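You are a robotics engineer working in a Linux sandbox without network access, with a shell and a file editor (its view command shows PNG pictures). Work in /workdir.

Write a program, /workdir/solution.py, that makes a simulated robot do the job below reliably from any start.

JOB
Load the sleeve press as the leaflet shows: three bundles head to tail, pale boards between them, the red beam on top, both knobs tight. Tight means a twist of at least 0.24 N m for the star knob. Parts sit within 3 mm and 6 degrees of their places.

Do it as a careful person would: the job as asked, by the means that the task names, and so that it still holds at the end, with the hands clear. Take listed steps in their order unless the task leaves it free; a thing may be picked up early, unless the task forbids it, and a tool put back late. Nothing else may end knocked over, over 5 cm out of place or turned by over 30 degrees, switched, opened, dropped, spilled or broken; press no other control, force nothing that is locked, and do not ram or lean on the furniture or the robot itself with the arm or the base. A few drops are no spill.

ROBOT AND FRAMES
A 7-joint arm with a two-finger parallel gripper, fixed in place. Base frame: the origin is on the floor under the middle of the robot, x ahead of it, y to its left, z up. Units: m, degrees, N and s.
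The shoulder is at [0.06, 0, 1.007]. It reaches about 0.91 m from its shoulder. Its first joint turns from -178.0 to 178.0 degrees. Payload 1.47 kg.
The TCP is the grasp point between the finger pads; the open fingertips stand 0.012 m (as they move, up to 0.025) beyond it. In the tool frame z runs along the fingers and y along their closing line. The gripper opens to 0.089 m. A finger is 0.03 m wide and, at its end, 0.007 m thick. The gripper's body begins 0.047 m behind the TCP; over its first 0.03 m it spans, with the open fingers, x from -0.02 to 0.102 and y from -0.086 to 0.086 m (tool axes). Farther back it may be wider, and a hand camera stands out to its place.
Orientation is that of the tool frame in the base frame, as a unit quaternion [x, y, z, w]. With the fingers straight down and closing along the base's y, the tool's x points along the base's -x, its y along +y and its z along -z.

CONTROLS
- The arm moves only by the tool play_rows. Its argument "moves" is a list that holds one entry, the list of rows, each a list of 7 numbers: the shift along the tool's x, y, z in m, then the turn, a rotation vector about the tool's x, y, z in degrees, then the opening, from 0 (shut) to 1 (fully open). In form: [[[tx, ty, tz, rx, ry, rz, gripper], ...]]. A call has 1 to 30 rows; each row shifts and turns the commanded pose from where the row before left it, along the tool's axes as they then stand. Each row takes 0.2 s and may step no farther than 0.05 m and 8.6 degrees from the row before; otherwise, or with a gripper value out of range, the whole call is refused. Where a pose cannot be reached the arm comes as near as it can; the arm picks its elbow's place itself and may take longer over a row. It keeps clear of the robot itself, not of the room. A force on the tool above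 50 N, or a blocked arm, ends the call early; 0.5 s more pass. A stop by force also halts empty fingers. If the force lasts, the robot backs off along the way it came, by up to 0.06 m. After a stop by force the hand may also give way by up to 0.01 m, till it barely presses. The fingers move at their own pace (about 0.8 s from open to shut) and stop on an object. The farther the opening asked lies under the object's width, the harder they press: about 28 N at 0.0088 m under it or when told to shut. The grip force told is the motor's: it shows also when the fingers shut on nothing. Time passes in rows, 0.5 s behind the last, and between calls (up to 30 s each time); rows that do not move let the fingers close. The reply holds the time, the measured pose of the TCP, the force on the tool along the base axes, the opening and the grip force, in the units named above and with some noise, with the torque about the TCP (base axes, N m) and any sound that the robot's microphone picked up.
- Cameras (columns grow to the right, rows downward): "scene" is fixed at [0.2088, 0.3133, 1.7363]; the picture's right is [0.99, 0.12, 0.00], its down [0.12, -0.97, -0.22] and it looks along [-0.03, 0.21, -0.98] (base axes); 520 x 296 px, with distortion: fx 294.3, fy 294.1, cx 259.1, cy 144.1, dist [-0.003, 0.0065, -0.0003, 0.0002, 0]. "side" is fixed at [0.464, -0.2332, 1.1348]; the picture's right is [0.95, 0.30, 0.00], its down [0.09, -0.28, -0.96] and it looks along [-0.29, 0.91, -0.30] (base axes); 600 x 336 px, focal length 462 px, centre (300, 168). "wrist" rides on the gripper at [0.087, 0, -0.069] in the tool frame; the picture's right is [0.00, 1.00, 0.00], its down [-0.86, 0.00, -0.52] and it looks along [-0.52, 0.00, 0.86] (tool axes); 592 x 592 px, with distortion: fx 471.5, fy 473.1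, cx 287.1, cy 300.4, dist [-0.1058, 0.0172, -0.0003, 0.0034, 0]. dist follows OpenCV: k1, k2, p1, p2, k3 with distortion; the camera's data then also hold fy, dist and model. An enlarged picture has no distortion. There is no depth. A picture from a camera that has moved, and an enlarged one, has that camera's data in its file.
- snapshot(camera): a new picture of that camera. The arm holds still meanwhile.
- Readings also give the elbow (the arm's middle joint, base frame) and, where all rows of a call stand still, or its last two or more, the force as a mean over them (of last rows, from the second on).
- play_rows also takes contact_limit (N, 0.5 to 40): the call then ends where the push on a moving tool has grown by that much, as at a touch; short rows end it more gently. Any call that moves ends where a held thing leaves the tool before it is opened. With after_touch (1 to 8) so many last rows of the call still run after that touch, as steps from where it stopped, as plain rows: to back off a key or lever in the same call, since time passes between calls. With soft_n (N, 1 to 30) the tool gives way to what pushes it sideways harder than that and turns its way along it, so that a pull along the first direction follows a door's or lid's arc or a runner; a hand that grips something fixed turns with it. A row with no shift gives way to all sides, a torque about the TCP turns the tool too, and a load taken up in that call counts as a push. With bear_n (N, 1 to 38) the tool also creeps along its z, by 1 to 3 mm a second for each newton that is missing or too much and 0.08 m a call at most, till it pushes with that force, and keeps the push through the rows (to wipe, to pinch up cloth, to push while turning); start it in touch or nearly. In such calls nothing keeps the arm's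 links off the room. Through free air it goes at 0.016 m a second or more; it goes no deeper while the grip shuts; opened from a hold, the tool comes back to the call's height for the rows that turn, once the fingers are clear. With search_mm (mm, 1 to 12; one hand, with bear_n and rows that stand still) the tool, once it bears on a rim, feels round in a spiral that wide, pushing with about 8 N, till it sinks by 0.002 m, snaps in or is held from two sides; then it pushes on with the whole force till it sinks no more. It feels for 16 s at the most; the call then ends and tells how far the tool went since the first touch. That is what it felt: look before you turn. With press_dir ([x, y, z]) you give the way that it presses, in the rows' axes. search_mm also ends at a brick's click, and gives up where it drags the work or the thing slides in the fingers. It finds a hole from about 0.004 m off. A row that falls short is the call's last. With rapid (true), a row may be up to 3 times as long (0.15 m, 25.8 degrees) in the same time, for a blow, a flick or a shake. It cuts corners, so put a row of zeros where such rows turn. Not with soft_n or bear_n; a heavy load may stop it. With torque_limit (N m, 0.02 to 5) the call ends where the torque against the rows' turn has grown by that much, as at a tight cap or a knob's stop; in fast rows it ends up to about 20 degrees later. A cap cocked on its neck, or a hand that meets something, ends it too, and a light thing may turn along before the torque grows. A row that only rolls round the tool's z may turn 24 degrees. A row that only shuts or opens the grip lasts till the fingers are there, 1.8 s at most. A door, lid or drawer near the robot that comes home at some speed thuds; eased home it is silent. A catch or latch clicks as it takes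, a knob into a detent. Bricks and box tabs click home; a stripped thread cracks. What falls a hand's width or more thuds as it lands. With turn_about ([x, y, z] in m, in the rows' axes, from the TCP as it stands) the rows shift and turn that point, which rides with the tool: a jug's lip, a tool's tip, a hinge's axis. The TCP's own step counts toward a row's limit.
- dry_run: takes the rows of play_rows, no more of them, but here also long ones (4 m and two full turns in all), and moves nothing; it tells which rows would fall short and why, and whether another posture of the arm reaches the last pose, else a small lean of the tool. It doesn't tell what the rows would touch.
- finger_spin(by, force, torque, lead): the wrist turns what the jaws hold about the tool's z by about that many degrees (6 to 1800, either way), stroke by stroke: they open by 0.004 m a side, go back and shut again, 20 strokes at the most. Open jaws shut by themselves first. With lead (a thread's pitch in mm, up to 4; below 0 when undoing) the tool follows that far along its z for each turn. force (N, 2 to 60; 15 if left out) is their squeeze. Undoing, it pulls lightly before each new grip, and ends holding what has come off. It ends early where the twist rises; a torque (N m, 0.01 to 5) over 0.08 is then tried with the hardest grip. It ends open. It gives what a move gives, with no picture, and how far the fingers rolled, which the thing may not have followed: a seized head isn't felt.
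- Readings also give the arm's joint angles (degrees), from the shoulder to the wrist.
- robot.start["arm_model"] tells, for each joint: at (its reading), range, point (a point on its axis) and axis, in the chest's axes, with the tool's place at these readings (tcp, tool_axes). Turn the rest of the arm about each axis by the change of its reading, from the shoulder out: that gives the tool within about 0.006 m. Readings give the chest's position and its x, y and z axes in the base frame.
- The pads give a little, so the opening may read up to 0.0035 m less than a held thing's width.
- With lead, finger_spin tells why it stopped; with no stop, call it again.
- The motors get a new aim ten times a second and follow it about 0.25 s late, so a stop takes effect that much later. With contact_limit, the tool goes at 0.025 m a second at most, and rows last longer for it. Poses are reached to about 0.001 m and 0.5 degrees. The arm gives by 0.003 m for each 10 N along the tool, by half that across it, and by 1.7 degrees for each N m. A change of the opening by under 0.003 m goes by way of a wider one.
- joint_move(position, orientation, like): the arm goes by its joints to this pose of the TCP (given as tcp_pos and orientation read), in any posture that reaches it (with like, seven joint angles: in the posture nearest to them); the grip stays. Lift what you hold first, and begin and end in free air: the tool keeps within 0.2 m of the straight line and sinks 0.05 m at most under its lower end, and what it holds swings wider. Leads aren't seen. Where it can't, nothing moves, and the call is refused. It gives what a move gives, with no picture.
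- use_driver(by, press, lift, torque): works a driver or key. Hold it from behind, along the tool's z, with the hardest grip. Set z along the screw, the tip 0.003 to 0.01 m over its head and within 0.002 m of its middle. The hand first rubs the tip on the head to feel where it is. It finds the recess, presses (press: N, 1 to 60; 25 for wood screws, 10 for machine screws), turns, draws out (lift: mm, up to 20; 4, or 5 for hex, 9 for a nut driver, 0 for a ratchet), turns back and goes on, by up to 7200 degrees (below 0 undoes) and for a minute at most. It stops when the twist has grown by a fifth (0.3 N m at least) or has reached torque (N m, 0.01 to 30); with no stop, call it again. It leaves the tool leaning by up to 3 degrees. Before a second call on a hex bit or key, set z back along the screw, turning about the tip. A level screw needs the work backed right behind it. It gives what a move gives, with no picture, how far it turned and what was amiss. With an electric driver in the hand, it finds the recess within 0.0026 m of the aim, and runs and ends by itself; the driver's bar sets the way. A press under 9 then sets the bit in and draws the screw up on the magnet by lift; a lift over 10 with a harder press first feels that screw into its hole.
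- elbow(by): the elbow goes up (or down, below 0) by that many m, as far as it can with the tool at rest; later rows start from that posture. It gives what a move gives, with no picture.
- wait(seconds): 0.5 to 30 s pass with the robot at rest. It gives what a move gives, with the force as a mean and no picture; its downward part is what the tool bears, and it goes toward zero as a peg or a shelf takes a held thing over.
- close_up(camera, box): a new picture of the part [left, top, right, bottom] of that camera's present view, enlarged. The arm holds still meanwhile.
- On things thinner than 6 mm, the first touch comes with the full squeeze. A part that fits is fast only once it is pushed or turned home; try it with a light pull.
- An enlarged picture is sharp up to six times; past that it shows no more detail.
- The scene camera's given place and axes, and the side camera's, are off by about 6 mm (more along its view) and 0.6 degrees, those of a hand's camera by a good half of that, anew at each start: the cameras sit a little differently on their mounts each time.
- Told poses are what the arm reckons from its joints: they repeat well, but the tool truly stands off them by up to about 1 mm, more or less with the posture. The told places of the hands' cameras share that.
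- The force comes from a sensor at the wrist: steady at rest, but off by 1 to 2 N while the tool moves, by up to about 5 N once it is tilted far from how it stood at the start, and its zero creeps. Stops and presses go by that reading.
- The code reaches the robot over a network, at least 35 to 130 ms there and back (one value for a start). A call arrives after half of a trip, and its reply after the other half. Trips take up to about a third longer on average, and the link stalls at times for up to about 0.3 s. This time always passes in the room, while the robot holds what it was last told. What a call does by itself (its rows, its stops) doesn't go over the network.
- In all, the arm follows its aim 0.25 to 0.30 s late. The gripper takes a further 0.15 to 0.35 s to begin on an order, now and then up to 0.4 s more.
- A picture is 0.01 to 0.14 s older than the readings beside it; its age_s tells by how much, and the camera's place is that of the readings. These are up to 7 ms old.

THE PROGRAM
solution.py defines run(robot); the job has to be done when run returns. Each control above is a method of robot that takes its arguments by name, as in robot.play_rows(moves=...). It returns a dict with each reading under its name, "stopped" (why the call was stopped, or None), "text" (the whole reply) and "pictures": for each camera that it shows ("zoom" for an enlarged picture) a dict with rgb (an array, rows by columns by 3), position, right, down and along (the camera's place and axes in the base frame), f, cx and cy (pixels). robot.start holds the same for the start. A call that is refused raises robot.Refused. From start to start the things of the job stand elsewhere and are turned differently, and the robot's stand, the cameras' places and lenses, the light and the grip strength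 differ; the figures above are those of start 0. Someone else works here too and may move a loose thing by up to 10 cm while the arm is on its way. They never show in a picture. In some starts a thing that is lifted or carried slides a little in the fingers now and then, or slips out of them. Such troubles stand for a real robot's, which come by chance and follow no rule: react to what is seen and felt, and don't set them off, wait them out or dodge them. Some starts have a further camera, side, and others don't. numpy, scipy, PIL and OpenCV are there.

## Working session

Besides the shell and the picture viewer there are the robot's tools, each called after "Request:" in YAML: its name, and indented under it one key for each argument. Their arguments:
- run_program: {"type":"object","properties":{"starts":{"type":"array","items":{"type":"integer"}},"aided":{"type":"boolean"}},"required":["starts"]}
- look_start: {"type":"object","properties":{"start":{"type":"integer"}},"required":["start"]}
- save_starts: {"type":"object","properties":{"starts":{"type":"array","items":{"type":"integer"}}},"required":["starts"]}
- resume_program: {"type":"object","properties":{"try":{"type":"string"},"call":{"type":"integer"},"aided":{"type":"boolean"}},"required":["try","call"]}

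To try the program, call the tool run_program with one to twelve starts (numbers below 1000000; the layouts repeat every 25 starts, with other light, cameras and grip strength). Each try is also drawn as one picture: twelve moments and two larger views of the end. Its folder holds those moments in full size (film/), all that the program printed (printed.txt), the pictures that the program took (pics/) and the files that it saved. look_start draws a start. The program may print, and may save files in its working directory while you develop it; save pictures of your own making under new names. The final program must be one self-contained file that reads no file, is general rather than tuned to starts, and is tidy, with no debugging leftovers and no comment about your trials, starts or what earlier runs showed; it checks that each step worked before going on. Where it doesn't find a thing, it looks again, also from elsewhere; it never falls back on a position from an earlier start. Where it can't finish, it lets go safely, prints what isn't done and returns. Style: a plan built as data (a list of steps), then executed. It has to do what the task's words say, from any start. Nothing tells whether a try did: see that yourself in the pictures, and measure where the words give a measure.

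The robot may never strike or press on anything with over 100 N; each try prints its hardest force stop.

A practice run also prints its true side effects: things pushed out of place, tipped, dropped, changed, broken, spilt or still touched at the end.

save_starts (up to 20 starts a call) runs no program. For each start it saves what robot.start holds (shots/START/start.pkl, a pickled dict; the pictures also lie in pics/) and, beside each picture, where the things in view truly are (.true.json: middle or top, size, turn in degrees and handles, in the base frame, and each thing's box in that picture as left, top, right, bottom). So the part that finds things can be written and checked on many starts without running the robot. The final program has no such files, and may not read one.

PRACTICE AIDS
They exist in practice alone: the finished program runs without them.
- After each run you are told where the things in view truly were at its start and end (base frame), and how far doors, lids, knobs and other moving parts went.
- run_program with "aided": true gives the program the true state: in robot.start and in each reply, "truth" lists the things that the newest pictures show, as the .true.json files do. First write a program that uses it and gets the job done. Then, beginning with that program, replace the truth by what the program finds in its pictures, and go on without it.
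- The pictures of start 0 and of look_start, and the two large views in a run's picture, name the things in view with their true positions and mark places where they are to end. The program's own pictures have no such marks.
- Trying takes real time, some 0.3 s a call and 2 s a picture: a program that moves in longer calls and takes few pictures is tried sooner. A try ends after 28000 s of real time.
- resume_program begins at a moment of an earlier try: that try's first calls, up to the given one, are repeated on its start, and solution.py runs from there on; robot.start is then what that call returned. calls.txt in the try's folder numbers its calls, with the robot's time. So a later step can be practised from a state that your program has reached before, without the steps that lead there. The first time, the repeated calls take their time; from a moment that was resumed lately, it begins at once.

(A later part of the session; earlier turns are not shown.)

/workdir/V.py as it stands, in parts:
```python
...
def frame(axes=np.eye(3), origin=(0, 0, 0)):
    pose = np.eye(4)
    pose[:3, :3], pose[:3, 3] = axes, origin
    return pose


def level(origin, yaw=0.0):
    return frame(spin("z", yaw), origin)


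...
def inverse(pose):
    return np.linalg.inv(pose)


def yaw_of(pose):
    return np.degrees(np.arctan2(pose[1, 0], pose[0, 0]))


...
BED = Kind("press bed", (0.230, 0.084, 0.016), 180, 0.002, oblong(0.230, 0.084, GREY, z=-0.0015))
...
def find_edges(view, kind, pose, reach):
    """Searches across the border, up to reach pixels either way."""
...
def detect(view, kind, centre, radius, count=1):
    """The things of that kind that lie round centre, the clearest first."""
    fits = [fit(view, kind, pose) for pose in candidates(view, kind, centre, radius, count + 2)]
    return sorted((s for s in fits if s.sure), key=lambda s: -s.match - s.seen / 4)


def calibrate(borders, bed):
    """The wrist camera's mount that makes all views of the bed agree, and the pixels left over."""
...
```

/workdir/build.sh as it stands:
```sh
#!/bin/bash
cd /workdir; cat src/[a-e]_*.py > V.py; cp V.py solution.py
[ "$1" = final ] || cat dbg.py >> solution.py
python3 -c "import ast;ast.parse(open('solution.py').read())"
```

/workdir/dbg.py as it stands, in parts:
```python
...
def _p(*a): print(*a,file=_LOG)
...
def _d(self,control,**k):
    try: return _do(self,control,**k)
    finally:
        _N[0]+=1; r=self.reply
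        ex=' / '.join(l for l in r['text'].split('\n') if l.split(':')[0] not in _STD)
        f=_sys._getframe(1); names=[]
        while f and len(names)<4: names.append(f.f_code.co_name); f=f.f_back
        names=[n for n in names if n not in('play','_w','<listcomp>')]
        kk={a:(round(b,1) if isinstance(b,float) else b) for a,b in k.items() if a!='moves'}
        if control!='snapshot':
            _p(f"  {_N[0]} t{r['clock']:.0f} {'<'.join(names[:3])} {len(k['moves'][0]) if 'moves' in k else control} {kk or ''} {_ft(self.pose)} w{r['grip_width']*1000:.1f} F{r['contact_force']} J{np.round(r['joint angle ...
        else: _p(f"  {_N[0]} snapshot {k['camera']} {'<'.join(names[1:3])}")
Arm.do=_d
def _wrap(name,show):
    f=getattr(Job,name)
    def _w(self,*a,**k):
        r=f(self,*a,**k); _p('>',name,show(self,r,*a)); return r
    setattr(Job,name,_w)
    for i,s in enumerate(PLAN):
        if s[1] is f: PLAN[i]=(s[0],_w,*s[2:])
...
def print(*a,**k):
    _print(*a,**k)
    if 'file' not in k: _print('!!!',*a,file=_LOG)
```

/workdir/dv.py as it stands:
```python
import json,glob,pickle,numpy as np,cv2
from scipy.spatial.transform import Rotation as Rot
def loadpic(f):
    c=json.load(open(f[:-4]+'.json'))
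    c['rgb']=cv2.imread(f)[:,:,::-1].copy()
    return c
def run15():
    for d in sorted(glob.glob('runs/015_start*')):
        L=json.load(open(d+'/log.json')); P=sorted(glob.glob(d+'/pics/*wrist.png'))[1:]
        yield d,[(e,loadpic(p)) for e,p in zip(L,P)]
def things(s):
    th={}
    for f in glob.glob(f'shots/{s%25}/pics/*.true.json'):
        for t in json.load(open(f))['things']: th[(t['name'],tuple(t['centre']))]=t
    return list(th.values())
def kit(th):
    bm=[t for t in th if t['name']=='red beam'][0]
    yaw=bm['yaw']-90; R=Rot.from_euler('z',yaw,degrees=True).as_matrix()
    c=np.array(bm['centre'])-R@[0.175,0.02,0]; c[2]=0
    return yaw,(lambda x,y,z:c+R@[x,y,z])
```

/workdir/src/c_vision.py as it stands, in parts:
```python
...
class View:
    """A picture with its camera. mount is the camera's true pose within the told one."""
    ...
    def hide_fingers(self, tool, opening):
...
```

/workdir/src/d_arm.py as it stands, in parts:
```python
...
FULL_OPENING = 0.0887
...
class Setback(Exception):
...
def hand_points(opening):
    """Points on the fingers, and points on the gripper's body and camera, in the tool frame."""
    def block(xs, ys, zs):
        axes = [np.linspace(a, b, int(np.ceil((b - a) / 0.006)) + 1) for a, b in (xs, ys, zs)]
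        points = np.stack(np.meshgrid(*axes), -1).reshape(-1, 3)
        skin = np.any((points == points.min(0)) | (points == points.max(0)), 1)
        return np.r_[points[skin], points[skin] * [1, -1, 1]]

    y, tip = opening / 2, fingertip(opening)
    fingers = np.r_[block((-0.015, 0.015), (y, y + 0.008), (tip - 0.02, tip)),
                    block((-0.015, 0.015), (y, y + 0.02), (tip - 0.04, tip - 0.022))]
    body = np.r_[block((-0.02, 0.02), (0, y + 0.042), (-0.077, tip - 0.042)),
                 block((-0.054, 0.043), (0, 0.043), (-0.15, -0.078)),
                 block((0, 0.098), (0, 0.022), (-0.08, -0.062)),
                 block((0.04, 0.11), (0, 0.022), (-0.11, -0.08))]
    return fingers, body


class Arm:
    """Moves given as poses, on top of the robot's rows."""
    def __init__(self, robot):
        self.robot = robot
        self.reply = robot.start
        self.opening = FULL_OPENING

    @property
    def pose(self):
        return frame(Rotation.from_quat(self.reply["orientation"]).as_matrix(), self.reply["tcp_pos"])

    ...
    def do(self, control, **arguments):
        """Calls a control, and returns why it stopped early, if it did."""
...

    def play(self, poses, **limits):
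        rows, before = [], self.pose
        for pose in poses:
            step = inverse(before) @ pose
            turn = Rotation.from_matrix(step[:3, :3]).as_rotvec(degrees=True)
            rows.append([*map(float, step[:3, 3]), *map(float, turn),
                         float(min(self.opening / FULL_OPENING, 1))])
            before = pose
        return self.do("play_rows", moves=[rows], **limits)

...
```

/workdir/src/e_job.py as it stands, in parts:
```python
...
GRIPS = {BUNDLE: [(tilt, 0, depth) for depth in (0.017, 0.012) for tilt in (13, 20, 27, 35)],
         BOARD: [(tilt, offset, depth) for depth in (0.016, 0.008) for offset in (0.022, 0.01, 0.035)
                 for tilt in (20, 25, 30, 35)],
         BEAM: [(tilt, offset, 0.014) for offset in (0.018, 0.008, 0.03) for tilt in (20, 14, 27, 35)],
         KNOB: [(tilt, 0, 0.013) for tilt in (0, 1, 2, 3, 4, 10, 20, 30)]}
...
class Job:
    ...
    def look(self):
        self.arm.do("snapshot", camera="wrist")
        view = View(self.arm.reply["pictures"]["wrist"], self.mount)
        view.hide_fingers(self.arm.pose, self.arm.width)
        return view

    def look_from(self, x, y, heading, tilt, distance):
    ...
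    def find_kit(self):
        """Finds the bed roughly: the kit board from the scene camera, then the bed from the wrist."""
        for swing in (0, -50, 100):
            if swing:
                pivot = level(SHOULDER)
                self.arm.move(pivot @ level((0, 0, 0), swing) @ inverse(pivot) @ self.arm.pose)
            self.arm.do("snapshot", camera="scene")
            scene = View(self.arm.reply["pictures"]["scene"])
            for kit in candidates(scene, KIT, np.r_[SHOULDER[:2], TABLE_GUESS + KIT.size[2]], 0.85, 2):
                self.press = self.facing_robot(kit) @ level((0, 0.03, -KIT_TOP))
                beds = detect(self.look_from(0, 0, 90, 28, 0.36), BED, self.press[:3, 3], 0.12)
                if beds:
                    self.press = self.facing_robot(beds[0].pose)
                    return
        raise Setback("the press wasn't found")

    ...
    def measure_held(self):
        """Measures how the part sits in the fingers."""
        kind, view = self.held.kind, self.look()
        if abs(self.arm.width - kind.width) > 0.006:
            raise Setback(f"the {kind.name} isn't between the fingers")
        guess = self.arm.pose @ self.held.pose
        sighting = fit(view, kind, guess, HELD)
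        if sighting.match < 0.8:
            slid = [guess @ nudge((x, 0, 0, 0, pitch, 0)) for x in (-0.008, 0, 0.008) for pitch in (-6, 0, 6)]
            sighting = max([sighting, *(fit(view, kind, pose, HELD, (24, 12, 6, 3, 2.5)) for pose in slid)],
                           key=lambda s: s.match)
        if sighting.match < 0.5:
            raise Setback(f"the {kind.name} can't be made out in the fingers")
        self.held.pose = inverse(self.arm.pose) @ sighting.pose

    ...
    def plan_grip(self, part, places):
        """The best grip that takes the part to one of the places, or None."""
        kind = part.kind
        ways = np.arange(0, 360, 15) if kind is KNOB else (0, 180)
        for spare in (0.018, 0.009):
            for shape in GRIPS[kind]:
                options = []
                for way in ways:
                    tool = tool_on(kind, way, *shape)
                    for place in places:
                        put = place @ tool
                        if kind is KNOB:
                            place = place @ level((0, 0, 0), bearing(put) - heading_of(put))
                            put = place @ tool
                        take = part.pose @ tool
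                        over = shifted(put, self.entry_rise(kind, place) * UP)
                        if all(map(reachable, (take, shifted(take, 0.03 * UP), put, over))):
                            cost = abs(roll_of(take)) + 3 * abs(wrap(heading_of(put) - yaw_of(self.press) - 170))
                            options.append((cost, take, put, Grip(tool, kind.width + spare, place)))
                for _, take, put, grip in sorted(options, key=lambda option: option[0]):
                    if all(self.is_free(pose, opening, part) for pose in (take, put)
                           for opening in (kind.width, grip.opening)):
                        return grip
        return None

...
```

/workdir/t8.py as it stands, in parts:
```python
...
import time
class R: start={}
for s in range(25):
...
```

View /tmp/m.png

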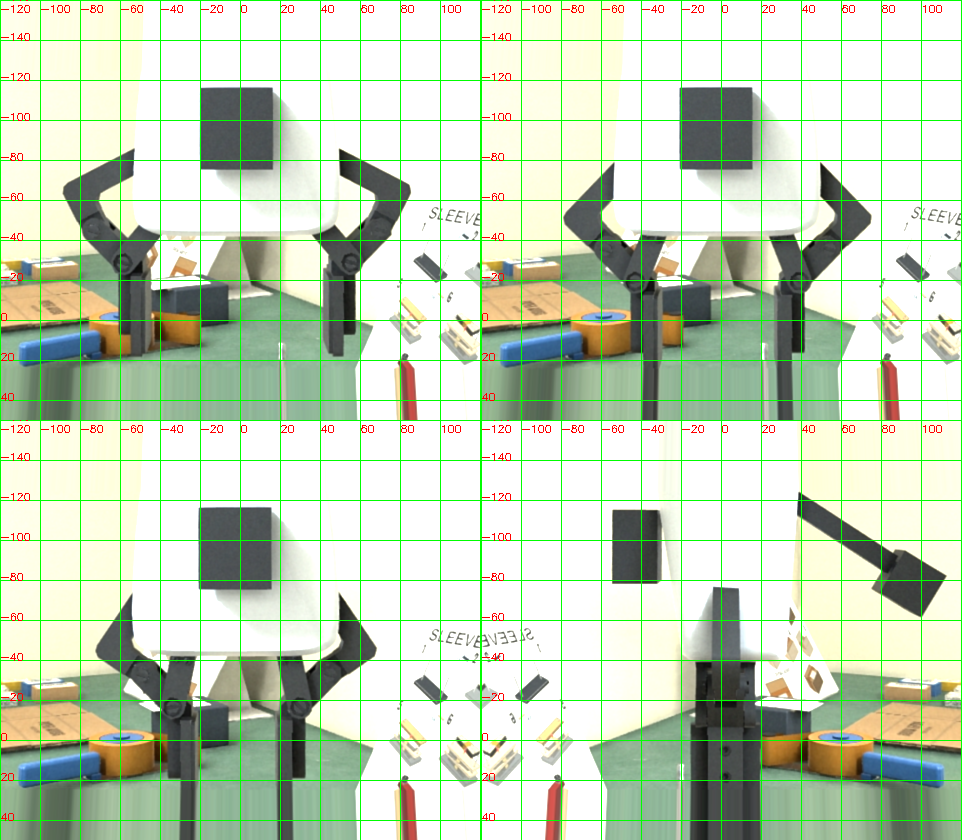

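```bash
cd /workdir; python3 - <<'E'
s=open('src/d_arm.py').read()
i=s.index("    fingers = np.r_[block"); j=s.index("    return fingers, body")
s=s[:i]+'''    fingers = np.r_[block((-0.015, 0.015), (y, y + 0.007), (tip - 0.01, tip)),
                    block((-0.015, 0.015), (y, y + 0.013), (tip - 0.04, tip - 0.009))]
    body = np.r_[block((-0.015, 0.015), (y, y + 0.022), (tip - 0.052, tip - 0.039)),
                 block((-0.015, 0.015), (y, y + 0.035), (tip - 0.066, tip - 0.052)),
                 block((-0.008, 0.008), (0.04, 0.057 + 0.66 * y), (-0.08, tip - 0.062)),
                 block((-0.026, 0.038), (0, 0.051), (-0.15, -0.046)),
                 block((-0.055, -0.026), (0, 0.019), (-0.116, -0.077)),
                 block((0.076, 0.1), (0, 0.015), (-0.08, -0.062)),
                 block((0.038, 0.112), (0, 0.015), (-0.1, -0.078))]
'''+s[j:]
open('src/d_arm.py','w').write(s)
s=open('src/e_job.py').read()
s=s.replace('''        for spare in (0.018, 0.009):
            for shape in GRIPS[kind]:''','''        for shape in GRIPS[kind]:
            for spare in (0.016, 0.009):''')
open('src/e_job.py','w').write(s)
E
./build.sh; python3 t8.py | cut -c1-220 | sed -n '1,3p;7,9p;19p;21,22p'
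```

```text
0 bu -177>-180 t13 4,9 | bo 90>-180 t20 30,10 | bu -2>-180 t13 -4,9 | board NONE True | bu -176>-180 t13 4,9 | beam NONE False | kn 90>121 t0 0,11 | kn 83>106 t0 0,11 1.5
1 bu -177>-180 t13 4,9 | bo 90>-180 t20 30,10 | bu -2>-180 t13 -4,9 | board NONE True | bu -176>-180 t13 4,9 | beam NONE False | kn 89>128 t0 0,11 | kn 96>113 t0 0,11 1.7
2 bu -177>-180 t13 4,9 | bo 90>-180 t20 30,10 | bu -20>-180 t13 -4,9 | bo 90>-180 t25 15,10 | bu -176>-180 t13 4,9 | beam NONE False | kn 105>131 t0 0,11 | kn 93>115 t0 0,11 1.5
6 bu -177>-180 t13 4,9 | bo 90>-180 t20 30,10 | bu 93>-180 t13 -4,9 | bo 90>-180 t25 15,10 | bu -176>-180 t13 4,9 | beam NONE False | kn 85>123 t0 0,11 | kn 97>107 t0 0,11 1.5
7 bu -177>-180 t13 4,9 | bo 90>-180 t25 28,10 | bu -113>-180 t13 -4,9 | board NONE True | bu -176>-180 t13 4,9 | beam NONE False | kn 90>116 t3 -0,12 | kn 90>100 t0 0,11 1.5
8 bu -177>-180 t13 4,9 | bo 90>-180 t25 28,10 | bu -2>-180 t13 -4,9 | board NONE True | bu -176>-180 t13 4,9 | beam NONE False | kn 90>116 t3 -0,12 | kn 90>100 t0 0,11 1.5
18 bu -177>-180 t13 4,9 | bo 90>-180 t20 30,10 | bu 89>-180 t13 -4,9 | bo 90>-180 t20 17,10 | bu -176>-180 t13 4,9 | beam NONE False | kn 87>126 t0 0,11 | kn 90>109 t0 0,11 1.3
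20 bu -177>-180 t13 4,9 | bo -90>-180 t20 -17,10 | bu 116>0 t13 4,9 | bo 90>-180 t20 17,10 | bu -176>-180 t13 4,9 | beam NONE False | kn 90>124 t0 0,11 | kn 90>105 t0 0,11 1.7
21 bu -177>-180 t13 4,9 | bo 90>-180 t20 30,10 | bu -2>-180 t13 -4,9 | bo 90>-180 t25 15,10 | bu -176>-180 t13 4,9 | beam NONE False | kn 75>112 t0 0,11 | kn 75>96 t0 0,11 1.8
```

```bash
cd /workdir; python3 - <<'E'
s=open('src/d_arm.py').read()
i=s.index("    body = np.r_[block"); j=s.index("                 block((-0.026, 0.038)")
s=s[:i]+'''    body = np.r_[block((-0.015, 0.015), (y, y + 0.022), (tip - 0.052, tip - 0.042)),
                 block((-0.015, 0.015), (y, y + 0.031), (tip - 0.062, tip - 0.053)),
                 block((-0.008, 0.008), (y, y + 0.04), (tip - 0.07, tip - 0.063)),
                 block((-0.008, 0.008), (0.04, 0.057 + 0.66 * y), (tip - 0.082, tip - 0.071)),
'''+s[j:]
open('src/d_arm.py','w').write(s)
s=open('src/e_job.py').read()
s=s.replace("for offset in (0.022, 0.01, 0.035)","for offset in (0.026, 0.014, 0.036)")
s=s.replace("for offset in (0.018, 0.008, 0.03) for tilt in (20, 14, 27, 35)]","for offset in (0.025, 0.012, 0.034) for tilt in (8, 14, 22, 30)]")
open('src/e_job.py','w').write(s)
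E
./build.sh; python3 t8.py | cut -c1-220 | sed -n '1,3p;7,9p;19p;21,22p'
```

```text
0 bu -177>-180 t13 4,9 | bo 90>-180 t20 21,10 | bu -2>-180 t13 -4,9 | bo 90>-180 t35 5,19 | bu -176>-180 t13 4,9 | be 90>-180 t8 31,12 | kn 90>121 t0 0,11 | kn 83>106 t0 0,11 1.0
1 bu -177>-180 t13 4,9 | bo 90>-180 t20 21,10 | bu -2>-180 t13 -4,9 | bo 90>-180 t35 5,19 | bu -176>-180 t13 4,9 | be 90>-180 t8 31,12 | kn 89>128 t0 0,11 | kn 96>113 t0 0,11 0.9
2 bu -177>-180 t13 4,9 | bo 90>-180 t20 21,10 | bu -20>-180 t13 -4,9 | bo 90>-180 t25 19,10 | bu -176>-180 t13 4,9 | be 90>-180 t8 31,12 | kn 105>131 t0 0,11 | kn 93>115 t0 0,11 0.9
6 bu -177>-180 t13 4,9 | bo 90>-180 t20 21,10 | bu 93>-180 t13 -4,9 | bo 90>-180 t25 19,10 | bu -176>-180 t13 4,9 | be 90>-180 t8 31,12 | kn 85>123 t0 0,11 | kn 97>107 t0 0,11 0.9
7 bu -177>-180 t13 4,9 | bo 90>-180 t20 21,10 | bu -113>-180 t13 -4,9 | bo 90>-180 t35 5,19 | bu -176>-180 t13 4,9 | be 90>-180 t8 31,12 | kn 90>116 t3 -0,12 | kn 90>100 t0 0,11 0.9
8 bu -177>-180 t13 4,9 | bo 90>-180 t20 21,10 | bu -2>-180 t13 -4,9 | bo 90>-180 t35 5,19 | bu -176>-180 t13 4,9 | be 90>-180 t8 31,12 | kn 90>116 t3 -0,12 | kn 90>100 t0 0,11 0.8
18 bu -177>-180 t13 4,9 | bo 90>-180 t20 21,10 | bu 89>-180 t13 -4,9 | bo 90>-180 t20 21,10 | bu -176>-180 t13 4,9 | be 90>-180 t8 31,12 | kn 87>126 t0 0,11 | kn 90>109 t0 0,11 0.9
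20 bu -177>-180 t13 4,9 | bo 90>-180 t20 21,10 | bu 116>0 t13 4,9 | bo 90>-180 t20 21,10 | bu -176>-180 t13 4,9 | be 90>-180 t8 31,12 | kn 90>124 t0 0,11 | kn 90>105 t0 0,11 0.9
21 bu -177>-180 t13 4,9 | bo 90>-180 t20 21,10 | bu -2>-180 t13 -4,9 | bo 90>-180 t30 18,11 | bu -176>-180 t13 4,9 | be 90>-180 t8 31,12 | kn 75>112 t0 0,11 | kn 75>96 t0 0,11 0.9
```

Request:
run_program:
  starts: [4]

```text
start 4: the program crashed; ended at 0 s after 1 calls; force stops 0; side effects: none; picture: runs/017_start4/film.png
truly, at the start (base frame, m): yellow strapped bundle middle [0.387, 0.46, 0.762], turned -87.0 degrees; pale pressing board middle [0.555, 0.532, 0.767], turned 0.0 degrees; yellow strapped bundle middle [0.387, 0.27, 0.762], turned -92.0 degrees; pale pressing board middle [0.555, 0.447, 0.767], turned 0.0 degrees; yellow strapped bundle middle [0.387, 0.08, 0.762], turned -86.0 degrees; red beam middle [0.555, 0.095, 0.77], turned 0.0 degrees; star knob middle [0.505, 0.01, 0.762], turned -90.0 degrees; star knob middle [0.59, 0.01, 0.762], turned -90.0 degrees; iron press bed middle [0.535, 0.27, 0.816], turned -90.0 degrees; press kit board middle [0.505, 0.27, 0.751], turned -90.0 degrees
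truly, at the end (base frame, m): yellow strapped bundle middle [0.387, 0.46, 0.762], turned -87.0 degrees; pale pressing board middle [0.555, 0.532, 0.767], turned 0.0 degrees; yellow strapped bundle middle [0.387, 0.27, 0.762], turned -92.0 degrees; pale pressing board middle [0.555, 0.447, 0.767], turned 0.0 degrees; yellow strapped bundle middle [0.387, 0.08, 0.762], turned -86.0 degrees; red beam middle [0.555, 0.095, 0.77], turned 0.0 degrees; star knob middle [0.505, 0.01, 0.762], turned -90.0 degrees; star knob middle [0.59, 0.01, 0.762], turned -90.0 degrees; iron press bed middle [0.535, 0.27, 0.816], turned -90.0 degrees; press kit board middle [0.505, 0.27, 0.751], turned -90.0 degrees
Traceback (most recent call last):
  File "solution.py", line 1000, in run
    if not carry_out(job, *step):
           ~~~~~~~~~^^^^^^^^^^^^
  File "solution.py", line 1057, in carry_out
    _p('=====',name); return _co(job,name,*a)
                             ~~~^^^^^^^^^^^^^
  File "solution.py", line 990, in carry_out
    action(job, *arguments)
    ~~~~~~^^^^^^^^^^^^^^^^^
  File "solution.py", line 623, in find_kit
    beds = detect(self.look_from(0, 0, 90, 28, 0.36), BED, self.press[:3, 3], 0.12)
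                  ~~~~~~~~~~~~~~^^^^^^^^^^^^^^^^^^^^
  File "solution.py", line 598, in look_from
    self.travel(aimed_at(carry(self.press, (x, y, 0)), yaw_of(self.press) + heading, tilt, distance))
    ~~~~~~~~~~~^^^^^^^^^^^^^^^^^^^^^^^^^^^^^^^^^^^^^^^^^^^^^^^^^^^^^^^^^^^^^^^^^^^^^^^^^^^^^^^^^^^^^^
  File "solution.py", line 602, in travel
    self.arm.travel(goal, self.travel_height)
    ~~~~~~~~~~~~~~~^^^^^^^^^^^^^^^^^^^^^^^^^^
  File "solution.py", line 494, in travel
    height = max(height, min(self.pose[2, 3], goal[2, 3]))
                             ^^^^^^^^^
  File "solution.py", line 420, in pose
    return frame(Rotation.from_quat(self.reply["orientation"]).as_matrix(), self.reply["tcp_pos"])
                                    ~~~~~~~~~~^^^^^^^^^^^^^^^
KeyError: 'orientation'
```

```bash
cd /workdir; python3 - <<'E'
s=open('src/d_arm.py').read()
s=s.replace('''        self.opening = FULL_OPENING

    @property
    def pose''','''        self.opening = FULL_OPENING
        self.camera = inverse(self.pose) @ View(robot.start["pictures"]["wrist"]).told

    @property
    def pose''')
s=s.replace('''    def play(self, poses''','''    def picture(self, camera):
        return self.robot.snapshot(camera=camera)["pictures"][camera]

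    def play(self, poses''')
open('src/d_arm.py','w').write(s)
s=open('src/e_job.py').read()
s=s.replace('''        self.arm.do("snapshot", camera="wrist")
        view = View(self.arm.reply["pictures"]["wrist"], self.mount)
        view.hide_fingers(self.arm.pose, self.arm.width)
        return view
''','''        view = View(self.arm.picture("wrist"), self.mount)
        view.hide_fingers(self.tool_in(view), self.arm.width)
        return view

    def tool_in(self, view):
        """The tool's pose when the picture was taken."""
        return view.told @ inverse(self.arm.camera)
''')
s=s.replace('''            self.arm.do("snapshot", camera="scene")
            scene = View(self.arm.reply["pictures"]["scene"])
''','''            scene = View(self.arm.picture("scene"))
''')
s=s.replace("guess = self.arm.pose @ self.held.pose\n","guess = self.tool_in(view) @ self.held.pose\n").replace("self.held.pose = inverse(self.arm.pose) @ sighting.pose","self.held.pose = inverse(self.tool_in(view)) @ sighting.pose")
open('src/e_job.py','w').write(s)
s=open('dbg.py').read()
s=s.replace("""        else: _p(f"  {_N[0]} snapshot {k['camera']} {'<'.join(names[1:3])}")
Arm.do=_d""","""Arm.do=_d
_pic=Arm.picture
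def _pc(self,cam):
    r=_pic(self,cam); _N[0]+=1
    d=(View(r).told@inverse(self.camera)-self.pose)[:3,3]*1000
    _p(f"  {_N[0]} snapshot {cam} {d.round(1) if cam=='wrist' and abs(d).max()>.25 else ''}"); return r
Arm.picture=_pc""")
open('dbg.py','w').write(s)
s=open('t8.py').read()
s=s.replace("class R: start={}","class R: start=pickle.load(open('shots/0/start.pkl','rb'))")
open('t8.py','w').write(s)
E
./build.sh
```

```text
(no output)
```

Request:
run_program:
  starts: [4]

```text
start 4: the program ran to its end; ended at 314 s after 159 calls; force stops 0; side effects: none; picture: runs/018_start4/film.png
truly, at the start (base frame, m): yellow strapped bundle middle [0.387, 0.46, 0.762], turned -87.0 degrees; pale pressing board middle [0.555, 0.532, 0.767], turned 0.0 degrees; yellow strapped bundle middle [0.387, 0.27, 0.762], turned -92.0 degrees; pale pressing board middle [0.555, 0.447, 0.767], turned 0.0 degrees; yellow strapped bundle middle [0.387, 0.08, 0.762], turned -86.0 degrees; red beam middle [0.555, 0.095, 0.77], turned 0.0 degrees; star knob middle [0.505, 0.01, 0.762], turned -90.0 degrees; star knob middle [0.59, 0.01, 0.762], turned -90.0 degrees; iron press bed middle [0.535, 0.27, 0.816], turned -90.0 degrees; press kit board middle [0.505, 0.27, 0.751], turned -90.0 degrees
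truly, at the end (base frame, m): yellow strapped bundle middle [0.387, 0.46, 0.762], turned -87.0 degrees; pale pressing board middle [0.555, 0.532, 0.767], turned 0.0 degrees; yellow strapped bundle middle [0.387, 0.27, 0.762], turned -92.0 degrees; pale pressing board middle [0.555, 0.447, 0.767], turned 0.0 degrees; yellow strapped bundle middle [0.387, 0.08, 0.762], turned -86.0 degrees; red beam middle [0.555, 0.095, 0.77], turned 0.0 degrees; star knob middle [0.505, 0.01, 0.762], turned -90.0 degrees; star knob middle [0.59, 0.01, 0.762], turned -90.0 degrees; iron press bed middle [0.535, 0.27, 0.816], turned -90.0 degrees; press kit board middle [0.505, 0.27, 0.751], turned -90.0 degrees; press leaflet middle [0.817, 0.142, 0.873], turned -95.0 degrees
measure the press: the views of the bed disagree
measure the press: the views of the bed disagree
measure the press: the views of the bed disagree
measure the press: the views of the bed disagree
measure the press: the views of the bed disagree
measure the press: the views of the bed disagree
Not done: measure the press; lay the first bundle, wide end to the right; lay the first board; lay the second bundle, wide end to the left; lay the second board; lay the third bundle, wide end to the right; lay the red beam; screw on the left knob; screw on the right knob; tighten the right knob; tighten the left knob; check the right knob; check the left knob; take the hand away
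```

```bash
cd /workdir; head -32 runs/018_start4/dbg.txt | cut -c1-250
```

```text
===== find the press
  1 snapshot scene 
  2 t8 move<travel<travel 30  [0.5 -69.2 257.8 | h90.0 t27.9] w88.8 F[0.0, 0.0, -0.3] J[12, -15, 27, 130, -16, 43, 51] S0.388 
  3 snapshot wrist [ 0.4 -1.1  0.1]
===== measure the press
  4 t12 move<travel<travel 16  [-3.7 -0.0 156.8 | h-179.9 t20.2] w0.0 F[-0.1, 0.0, -0.2] J[19, 12, 5, 114, 23, 48, -80] S0.454 
  5 t14 move<travel<travel 5  [-2.8 -0.7 47.2 | h179.7 t19.6] w0.0 F[0.0, 0.1, 0.0] J[21, 22, 5, 118, 29, 34, -88] S0.434 
  6 t15 feel<measure_press 9 {'contact_limit': 3} [-4.1 -0.2 31.1 | h179.7 t19.6] w0.0 F[0.2, 0.1, 0.0] J[20, 25, 6, 118, 30, 32, -88] S0.434 stopped in row 6: the force on the tool changed by as much as was asked; the commanded pose now lies on the 
  7 t16 move<measure_press 2  [-3.8 0.1 50.9 | h-179.8 t20.2] w0.0 F[-0.3, 0.2, -0.2] J[20, 22, 6, 118, 29, 35, -88] S0.435 
  8 t19 move<travel<travel 7  [-3.9 -0.1 156.9 | h-179.9 t20.1] w88.8 F[0.1, 0.1, -0.2] J[20, 12, 5, 114, 23, 48, -80] S0.454 
  9 t22 move<travel<travel 15  [-170.4 -101.8 297.1 | h89.9 t27.5] w88.8 F[0.0, -0.1, -0.3] J[41, 7, 18, 99, -30, 62, 70] S0.506 
  10 snapshot wrist [ 0.4 -1.2  0. ]
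  11 t26 move<travel<travel 13  [170.3 -101.5 296.3 | h90.1 t27.9] w88.8 F[0.2, 0.2, -0.2] J[32, -40, -11, 145, -22, 50, 33] S0.315 
  12 snapshot wrist [ 0.5 -1.   0.3]
  13 t28 move<travel<travel 10  [-45.6 -43.6 177.8 | h44.9 t28.2] w88.8 F[0.2, -0.1, -0.4] J[30, 14, 19, 107, -36, 66, 111] S0.477 
  14 snapshot wrist [-0.1 -0.9 -0.2]
  15 t32 move<travel<travel 16  [27.7 -27.3 185.6 | h135.2 t20.0] w88.8 F[0.1, 0.2, -0.2] J[20, -4, 7, 130, 12, 34, -27] S0.386 
  16 snapshot wrist [ 0.7 -0.8  0.3]
  17 t36 move<travel<travel 14  [18.1 15.5 177.3 | h-139.9 t15.1] w88.8 F[0.0, 0.2, 0.1] J[14, 20, 8, 96, 12, 70, -112] S0.522 
  18 snapshot wrist [ 0.7 -0.1  0.1]
  19 t38 move<travel<travel 8  [39.5 -0.1 174.8 | h179.8 t20.0] w88.8 F[0.1, 0.1, 0.0] J[14, 8, 5, 115, 23, 52, -84] S0.447 
  20 snapshot wrist [ 0.8 -0.3 -0.1]
    fit measure_press press bed [-0.0 1.7 3.0 | 0.3 p0.0 r0.0] 1.00/0.88
!!! measure the press: the views of the bed disagree
  21 t42 free_hand<recover<carry_out wait {'seconds': 0.5} [39.3 -0.2 174.8 | h179.8 t20.0] w88.8 F[0.0, 0.2, -0.1] J[14, 8, 5, 115, 23, 52, -84] S0.447 
  22 t43 move<free_hand<recover 2  [39.4 -0.2 174.8 | h179.8 t20.0] w88.8 F[0.0, 0.2, 0.0] J[14, 8, 5, 115, 23, 52, -84] S0.447 
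  23 t46 move<travel<travel 15  [-169.7 -101.7 296.5 | h89.9 t27.8] w88.8 F[0.1, 0.0, 0.1] J[32, 8, 28, 100, -31, 62, 72] S0.504 
  24 snapshot wrist [ 0.6 -0.9  0.2]
  25 t50 move<travel<travel 13  [169.7 -103.0 297.9 | h90.1 t28.1] w88.8 F[0.1, 0.2, -0.2] J[26, -40, -6, 145, -18, 49, 30] S0.315 
  26 snapshot wrist [ 0.7 -1.2 -0.1]
> list_parts bundle[-188.9 -149.3 4.0 | 3.2 p0.0 r0.0] board[-176.8 19.2 4.0 | 90.3 p0.0 r0.0] board[-261.9 18.9 4.0 | -89.9 p0.0 r0.0] bundle[191.7 -147.4 4.0 | 4.1 p0.0 r0.0] beam[176.1 20.8 10.0 | 90.2 p0.0 r0.0] bundle[1.4 -148.3 4.0 | -1.9 p0.0 
  27 t59 move<travel<travel 16  [-4.3 1.0 156.1 | h-179.9 t20.0] w0.0 F[0.0, 0.2, -0.3] J[61, 16, -40, 112, 36, 53, -89] S0.456 
```

```bash
cd /workdir; python3 - <<'E'
from dv import *
from V import *
for s in (0,4,7):
    d=pickle.load(open(f'shots/{s}/start.pkl','rb'))
    T=frame(Rot.from_quat(d['orientation']).as_matrix(),d['tcp_pos']); p=d['pictures']['wrist']
    print(s,((inverse(T)@View(p).told)[:3,3]*1000).round(1),p['position'],p['along'],d['orientation'])
for d,L in list(run15())[:2]:
    print([((inverse(frame(Rot.from_quat(e['q']).as_matrix(),e['tcp']))@View(p).told)[:3,3]*1000).round(1).tolist() for e,p in L])
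P=[loadpic(f) for f in sorted(glob.glob('runs/018_start4/pics/*wrist.png'))[2:8]]
views=[View(p) for p in P]; press=level((.535,.27,.768),-90)
for v in views:
    for s in detect(v,BED,press[:3,3],.03): print(((s.pose-press)[:3,3]*1000).round(1),yaw_of(s.pose),s.seen,s.match)
    print()
E
```

```text
0 [ 86.4  -0.1 -69. ] [-0.015   0.468   1.0909] [ 5.172e-01  4.000e-04 -8.559e-01] [0.0, 1.0, 0.0, 0.0]
4 [ 86.4  -0.4 -68.9] [0.2874 0.2726 1.1465] [ 5.168e-01 -4.000e-04 -8.561e-01] [-0.001, 1.0, 0.0, 0.0]
7 [ 86.7  -0.3 -69.1] [0.2808 0.1341 1.0859] [ 0.5163 -0.002  -0.8565] [0.0, 1.0, 0.0, 0.0]
[[86.3, 0.1, -68.7], [86.6, 0.5, -69.1], [86.7, 0.5, -69.0], [87.0, -0.3, -69.0], [87.0, -0.3, -69.0], [87.0, -0.1, -68.8], [87.2, -0.2, -68.7], [86.4, -0.0, -69.0], [87.1, 0.1, -68.9], [86.5, 0.6, -69.1], [87.0, -0.1, -68.9]]
[[86.3, -0.1, -68.6], [86.3, -0.2, -69.1], [86.0, 0.4, -69.2], [86.8, 0.4, -68.8], [86.6, 0.4, -69.0], [86.7, -0.0, -69.1], [86.5, 0.2, -69.0], [86.4, 0.0, -69.1], [86.4, 0.4, -68.9], [86.3, -0.1, -69.0], [86.6, 0.5, -69.2]]
[-2.8 -0.8 -0.8] 89.8698367473407 0.74 1.0

[-1.2 -0.8 -2.6] 89.96483219616194 0.71 0.9761904761904762

[-1.4  1.6 -3.3] 89.78001954378475 1.0 0.9285714285714286

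[-1.5 -1.2 -2.9] 89.92280053016628 1.0 0.9166666666666666

[ 1.3 -1.  -2.6] 89.83490970067017 1.0 0.9285714285714286

[-0.2 -1.3 -2.7] 89.86241116597412 1.0 0.9047619047619048
```

```bash
cd /workdir; python3 - <<'E'
from dv import *
from V import *
np.set_printoptions(linewidth=200,suppress=True)
N=frame(np.column_stack([[0,1,0],[-np.cos(np.radians(31.1)),0,-np.sin(np.radians(31.1))],[-np.sin(np.radians(31.1)),0,np.cos(np.radians(31.1))]]))
A=[]
for d,L in list(run15()):
    for e,p in L:
        M=inverse(frame(Rot.from_quat(e['q']).as_matrix(),e['tcp']))@View(p).told
        A.append([*M[:3,3]*1000,*Rot.from_matrix(M[:3,:3]@N[:3,:3].T).as_rotvec(degrees=True),p['age_s']])
A=np.array(A); print(A[:22].round(2)); print(A.mean(0).round(2),A.std(0).round(2)); print(np.corrcoef(A.T).round(1))
B=[]
for s in range(25):
    d=pickle.load(open(f'shots/{s}/start.pkl','rb'))
    M=inverse(frame(Rot.from_quat(d['orientation']).as_matrix(),d['tcp_pos']))@View(d['pictures']['wrist']).told
    B.append([*M[:3,3]*1000,*Rot.from_matrix(M[:3,:3]@N[:3,:3].T).as_rotvec(degrees=True)])
print(np.mean(B,0).round(2),np.std(B,0).round(2))
P=[loadpic(f) for f in sorted(glob.glob('runs/018_start4/pics/*wrist.png'))[2:8]]
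views=[View(p) for p in P]; press=level((.535,.27,.768),-90)
bs=[find_edges(v,BED,detect(v,BED,press[:3,3],.03)[0].pose,2) for v in views]
m,e=calibrate(bs,press); print(m[:3,3]*1000,e)
E
```

```text
[[ 86.29   0.13 -68.72   0.02  -0.02  -0.07   0.07]
 [ 86.64   0.52 -69.06   0.02   0.06   0.06   0.06]
 [ 86.67   0.46 -69.03   0.03   0.01  -0.     0.08]
 [ 87.02  -0.25 -69.01   0.07  -0.06  -0.05   0.09]
 [ 86.96  -0.26 -69.03   0.01  -0.08  -0.02   0.08]
 [ 87.01  -0.13 -68.79   0.01  -0.07   0.02   0.07]
 [ 87.19  -0.17 -68.71   0.07  -0.13  -0.01   0.07]
 [ 86.41  -0.01 -69.04  -0.04   0.05  -0.04   0.09]
 [ 87.07   0.14 -68.93   0.05  -0.14  -0.03   0.07]
 [ 86.49   0.59 -69.12  -0.     0.07  -0.04   0.09]
 [ 86.96  -0.06 -68.88  -0.04  -0.04  -0.03   0.08]
 [ 86.32  -0.1  -68.63   0.02  -0.1   -0.01   0.02]
 [ 86.3   -0.16 -69.12  -0.02   0.08   0.04   0.02]
 [ 85.98   0.43 -69.18   0.15  -0.01  -0.03   0.02]
 [ 86.78   0.36 -68.84   0.06  -0.19  -0.05   0.05]
 [ 86.59   0.38 -68.95   0.04  -0.08   0.03   0.05]
 [ 86.66  -0.01 -69.08  -0.03  -0.09  -0.06   0.02]
 [ 86.53   0.19 -69.04  -0.01  -0.07  -0.04   0.05]
 [ 86.41   0.03 -69.13  -0.02   0.02   0.1    0.03]
 [ 86.44   0.45 -68.95   0.07  -0.09  -0.01   0.02]
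 [ 86.27  -0.11 -68.96   0.02  -0.04   0.07   0.05]
 [ 86.58   0.49 -69.24   0.14  -0.04  -0.04   0.05]]
[ 86.97   0.08 -68.72   0.03  -0.01  -0.01   0.04] [0.71 0.39 0.39 0.07 0.08 0.05 0.02]
[[ 1.   0.1  0.8 -0.4  0.   0.  -0.1]
 [ 0.1  1.   0.1 -0.2  0.2 -0.   0.1]
 [ 0.8  0.1  1.  -0.3 -0.   0.  -0.2]
 [-0.4 -0.2 -0.3  1.  -0.1  0.1 -0.1]
 [ 0.   0.2 -0.  -0.1  1.  -0.1 -0.1]
 [ 0.  -0.   0.   0.1 -0.1  1.  -0.1]
 [-0.1  0.1 -0.2 -0.1 -0.1 -0.1  1. ]]
[ 86.58  -0.06 -68.67   0.    -0.03   0.01] [0.69 0.31 0.93 0.06 0.05 0.05]
[2.31073493 0.47039272 0.64502713] 188.0504786915194
```

```bash
cd /workdir && cat build.sh && wc -l src/*.py && cat src/a_geo.py src/b_parts.py
```

```text
#!/bin/bash
cd /workdir; cat src/[a-e]_*.py > V.py; cp V.py solution.py
[ "$1" = final ] || cat dbg.py >> solution.py
python3 -c "import ast;ast.parse(open('solution.py').read())"
   78 src/a_geo.py
   67 src/b_parts.py
  181 src/c_vision.py
  181 src/d_arm.py
  503 src/e_job.py
 1010 total
"""Load the sleeve press: bundle, board, bundle, board, bundle, beam, two knobs.

Lengths are in metres and angles in degrees. Poses are 4x4 matrices in the base frame. The press
frame has its origin in the middle of the bed's top face, x to the right as the leaflet shows it
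and y away from the robot. A part's frame has its origin in the middle of its top face and x along
its length (on a bundle, towards the wide end).
"""
from dataclasses import dataclass

import cv2
import numpy as np
from scipy.ndimage import gaussian_filter1d
from scipy.optimize import least_squares
from scipy.spatial.transform import Rotation

# ---------------------------------------------------------------------------------- geometry

UP = np.array([0.0, 0.0, 1.0])


def wrap(angle, period=360):
    return (angle + period / 2) % period - period / 2


def spin(axis, angle):
    return Rotation.from_euler(axis, angle, degrees=True).as_matrix()


def frame(axes=np.eye(3), origin=(0, 0, 0)):
    pose = np.eye(4)
    pose[:3, :3], pose[:3, 3] = axes, origin
    return pose


def level(origin, yaw=0.0):
    return frame(spin("z", yaw), origin)


def nudge(change):
    """The pose for a shift and a rotation vector."""
    return frame(Rotation.from_rotvec(change[3:], degrees=True).as_matrix(), change[:3])


def shifted(pose, shift):
    return frame(pose[:3, :3], pose[:3, 3] + shift)


def carry(pose, points):
    return np.asarray(points, float) @ pose[:3, :3].T + pose[:3, 3]


def inverse(pose):
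    return np.linalg.inv(pose)


def yaw_of(pose):
    return np.degrees(np.arctan2(pose[1, 0], pose[0, 0]))


def slant_of(pose):
    return np.degrees(np.arccos(np.clip(pose[2, 2], -1, 1)))


def gap(a, b):
    """The level distance between two poses."""
    return np.hypot(*(a[:2, 3] - b[:2, 3]))


def twist(a, b):
    return np.degrees(Rotation.from_matrix(a[:3, :3].T @ b[:3, :3]).magnitude())


def fingertip(opening):
    """How far the fingertips stand beyond the TCP."""
    return np.interp(opening, [0, 0.018, 0.04, 0.055, 0.071, 0.089],
                     [0.0245, 0.0253, 0.024, 0.0222, 0.0185, 0.0123])


# ------------------------------------------------------------------------------------- parts

# Weights of red, green and blue by which a face is brighter than what lies round it.
GREY, BROWN, RED = (-1, 0, 1), (1, -1, 0), (0.7, -0.7, 0)
PALE, WHITE, NOT_YELLOW = (0.6, 0.4, 0), (0, 0.4, 0.6), (0, 0, 0.6)


@dataclass(frozen=True, eq=False)
class Kind:
    """The shape of a thing. A row of edges holds a point of the top face's border, its outward
    normal, the colour weights, and how far down the side face has the top's colour."""
    name: str
    size: tuple
    period: float        # the turn after which it looks the same
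    grain: float         # the step in which it is searched for
    edges: np.ndarray
    width: float = 0.0   # between the finger pads


def border(corners, colour, side=0.0, spacing=0.004, z=0.0):
    """Edge rows along a line through the corners, with the face to its left."""
    rows = []
    for a, b in zip(np.array(corners[:-1]), np.array(corners[1:])):
        length = np.linalg.norm(b - a)
        count = max(1, round(length / spacing))
        normal = np.array([b[1] - a[1], a[0] - b[0]]) / length
        rows += [[*(a + (b - a) * (k + 0.5) / count), z, *normal, 0, *colour, side]
                 for k in range(count)]
    return np.array(rows)


def oblong(length, width, colour, side=0.0, narrow=None, z=0.0):
    x, wide, slim = length / 2, width / 2, (narrow or width) / 2
    return np.r_[border([(-x, -slim), (x, -wide)], colour, side, 0.004, z),
                 border([(x, wide), (-x, slim)], colour, side, 0.004, z),
                 border([(x, -wide), (x, wide)], colour, side, 0.002, z),
                 border([(-x, slim), (-x, -slim)], colour, side, 0.002, z)]


def hole(x, radius, count):
    turn = np.linspace(2 * np.pi, 0, count + 1)
    return border(np.c_[x + radius * np.cos(turn), radius * np.sin(turn)], PALE)


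def star(radius, depth, lobes, side):
    turn = np.linspace(0, 2 * np.pi, 8 * lobes + 1)
    reach = radius - depth * (1 - np.cos(lobes * turn)) / 2
    return border(np.c_[reach * np.cos(turn), reach * np.sin(turn)], GREY, side)


ROD_X, ROD_HEIGHT, PITCH = 0.095, 0.111, 0.00125
ROD_HOLES = np.r_[hole(ROD_X, 0.005, 8), hole(-ROD_X, 0.005, 8)]
STRAP = np.r_[border([(0.0138, 0.018), (0.0138, -0.018)], NOT_YELLOW, spacing=0.002),
              border([(-0.012, -0.018), (-0.012, 0.018)], NOT_YELLOW, spacing=0.002)]

KIT = Kind("kit board", (0.620, 0.340, 0.012), 180, 0.006, oblong(0.620, 0.340, BROWN))
BED = Kind("press bed", (0.230, 0.084, 0.016), 180, 0.002, oblong(0.230, 0.084, GREY, z=-0.0015))
BUNDLE = Kind("bundle", (0.150, 0.057, 0.020), 360, 0.002,
              np.r_[oblong(0.151, 0.0567, WHITE, narrow=0.027), STRAP], 0.046)
BOARD = Kind("board", (0.220, 0.056, 0.010), 180, 0.002,
             np.r_[oblong(0.2205, 0.0562, PALE), ROD_HOLES], 0.056)
BEAM = Kind("beam", (0.220, 0.040, 0.016), 180, 0.002,
            np.r_[oblong(0.2205, 0.0404, RED, 0.016), ROD_HOLES], 0.040)
KNOB = Kind("knob", (0.036, 0.036, 0.021), 360 / 7, 0.001,
            np.r_[star(0.0182, 0.0035, 7, 0.013), hole(0, 0.0042, 16)], 0.036)
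```

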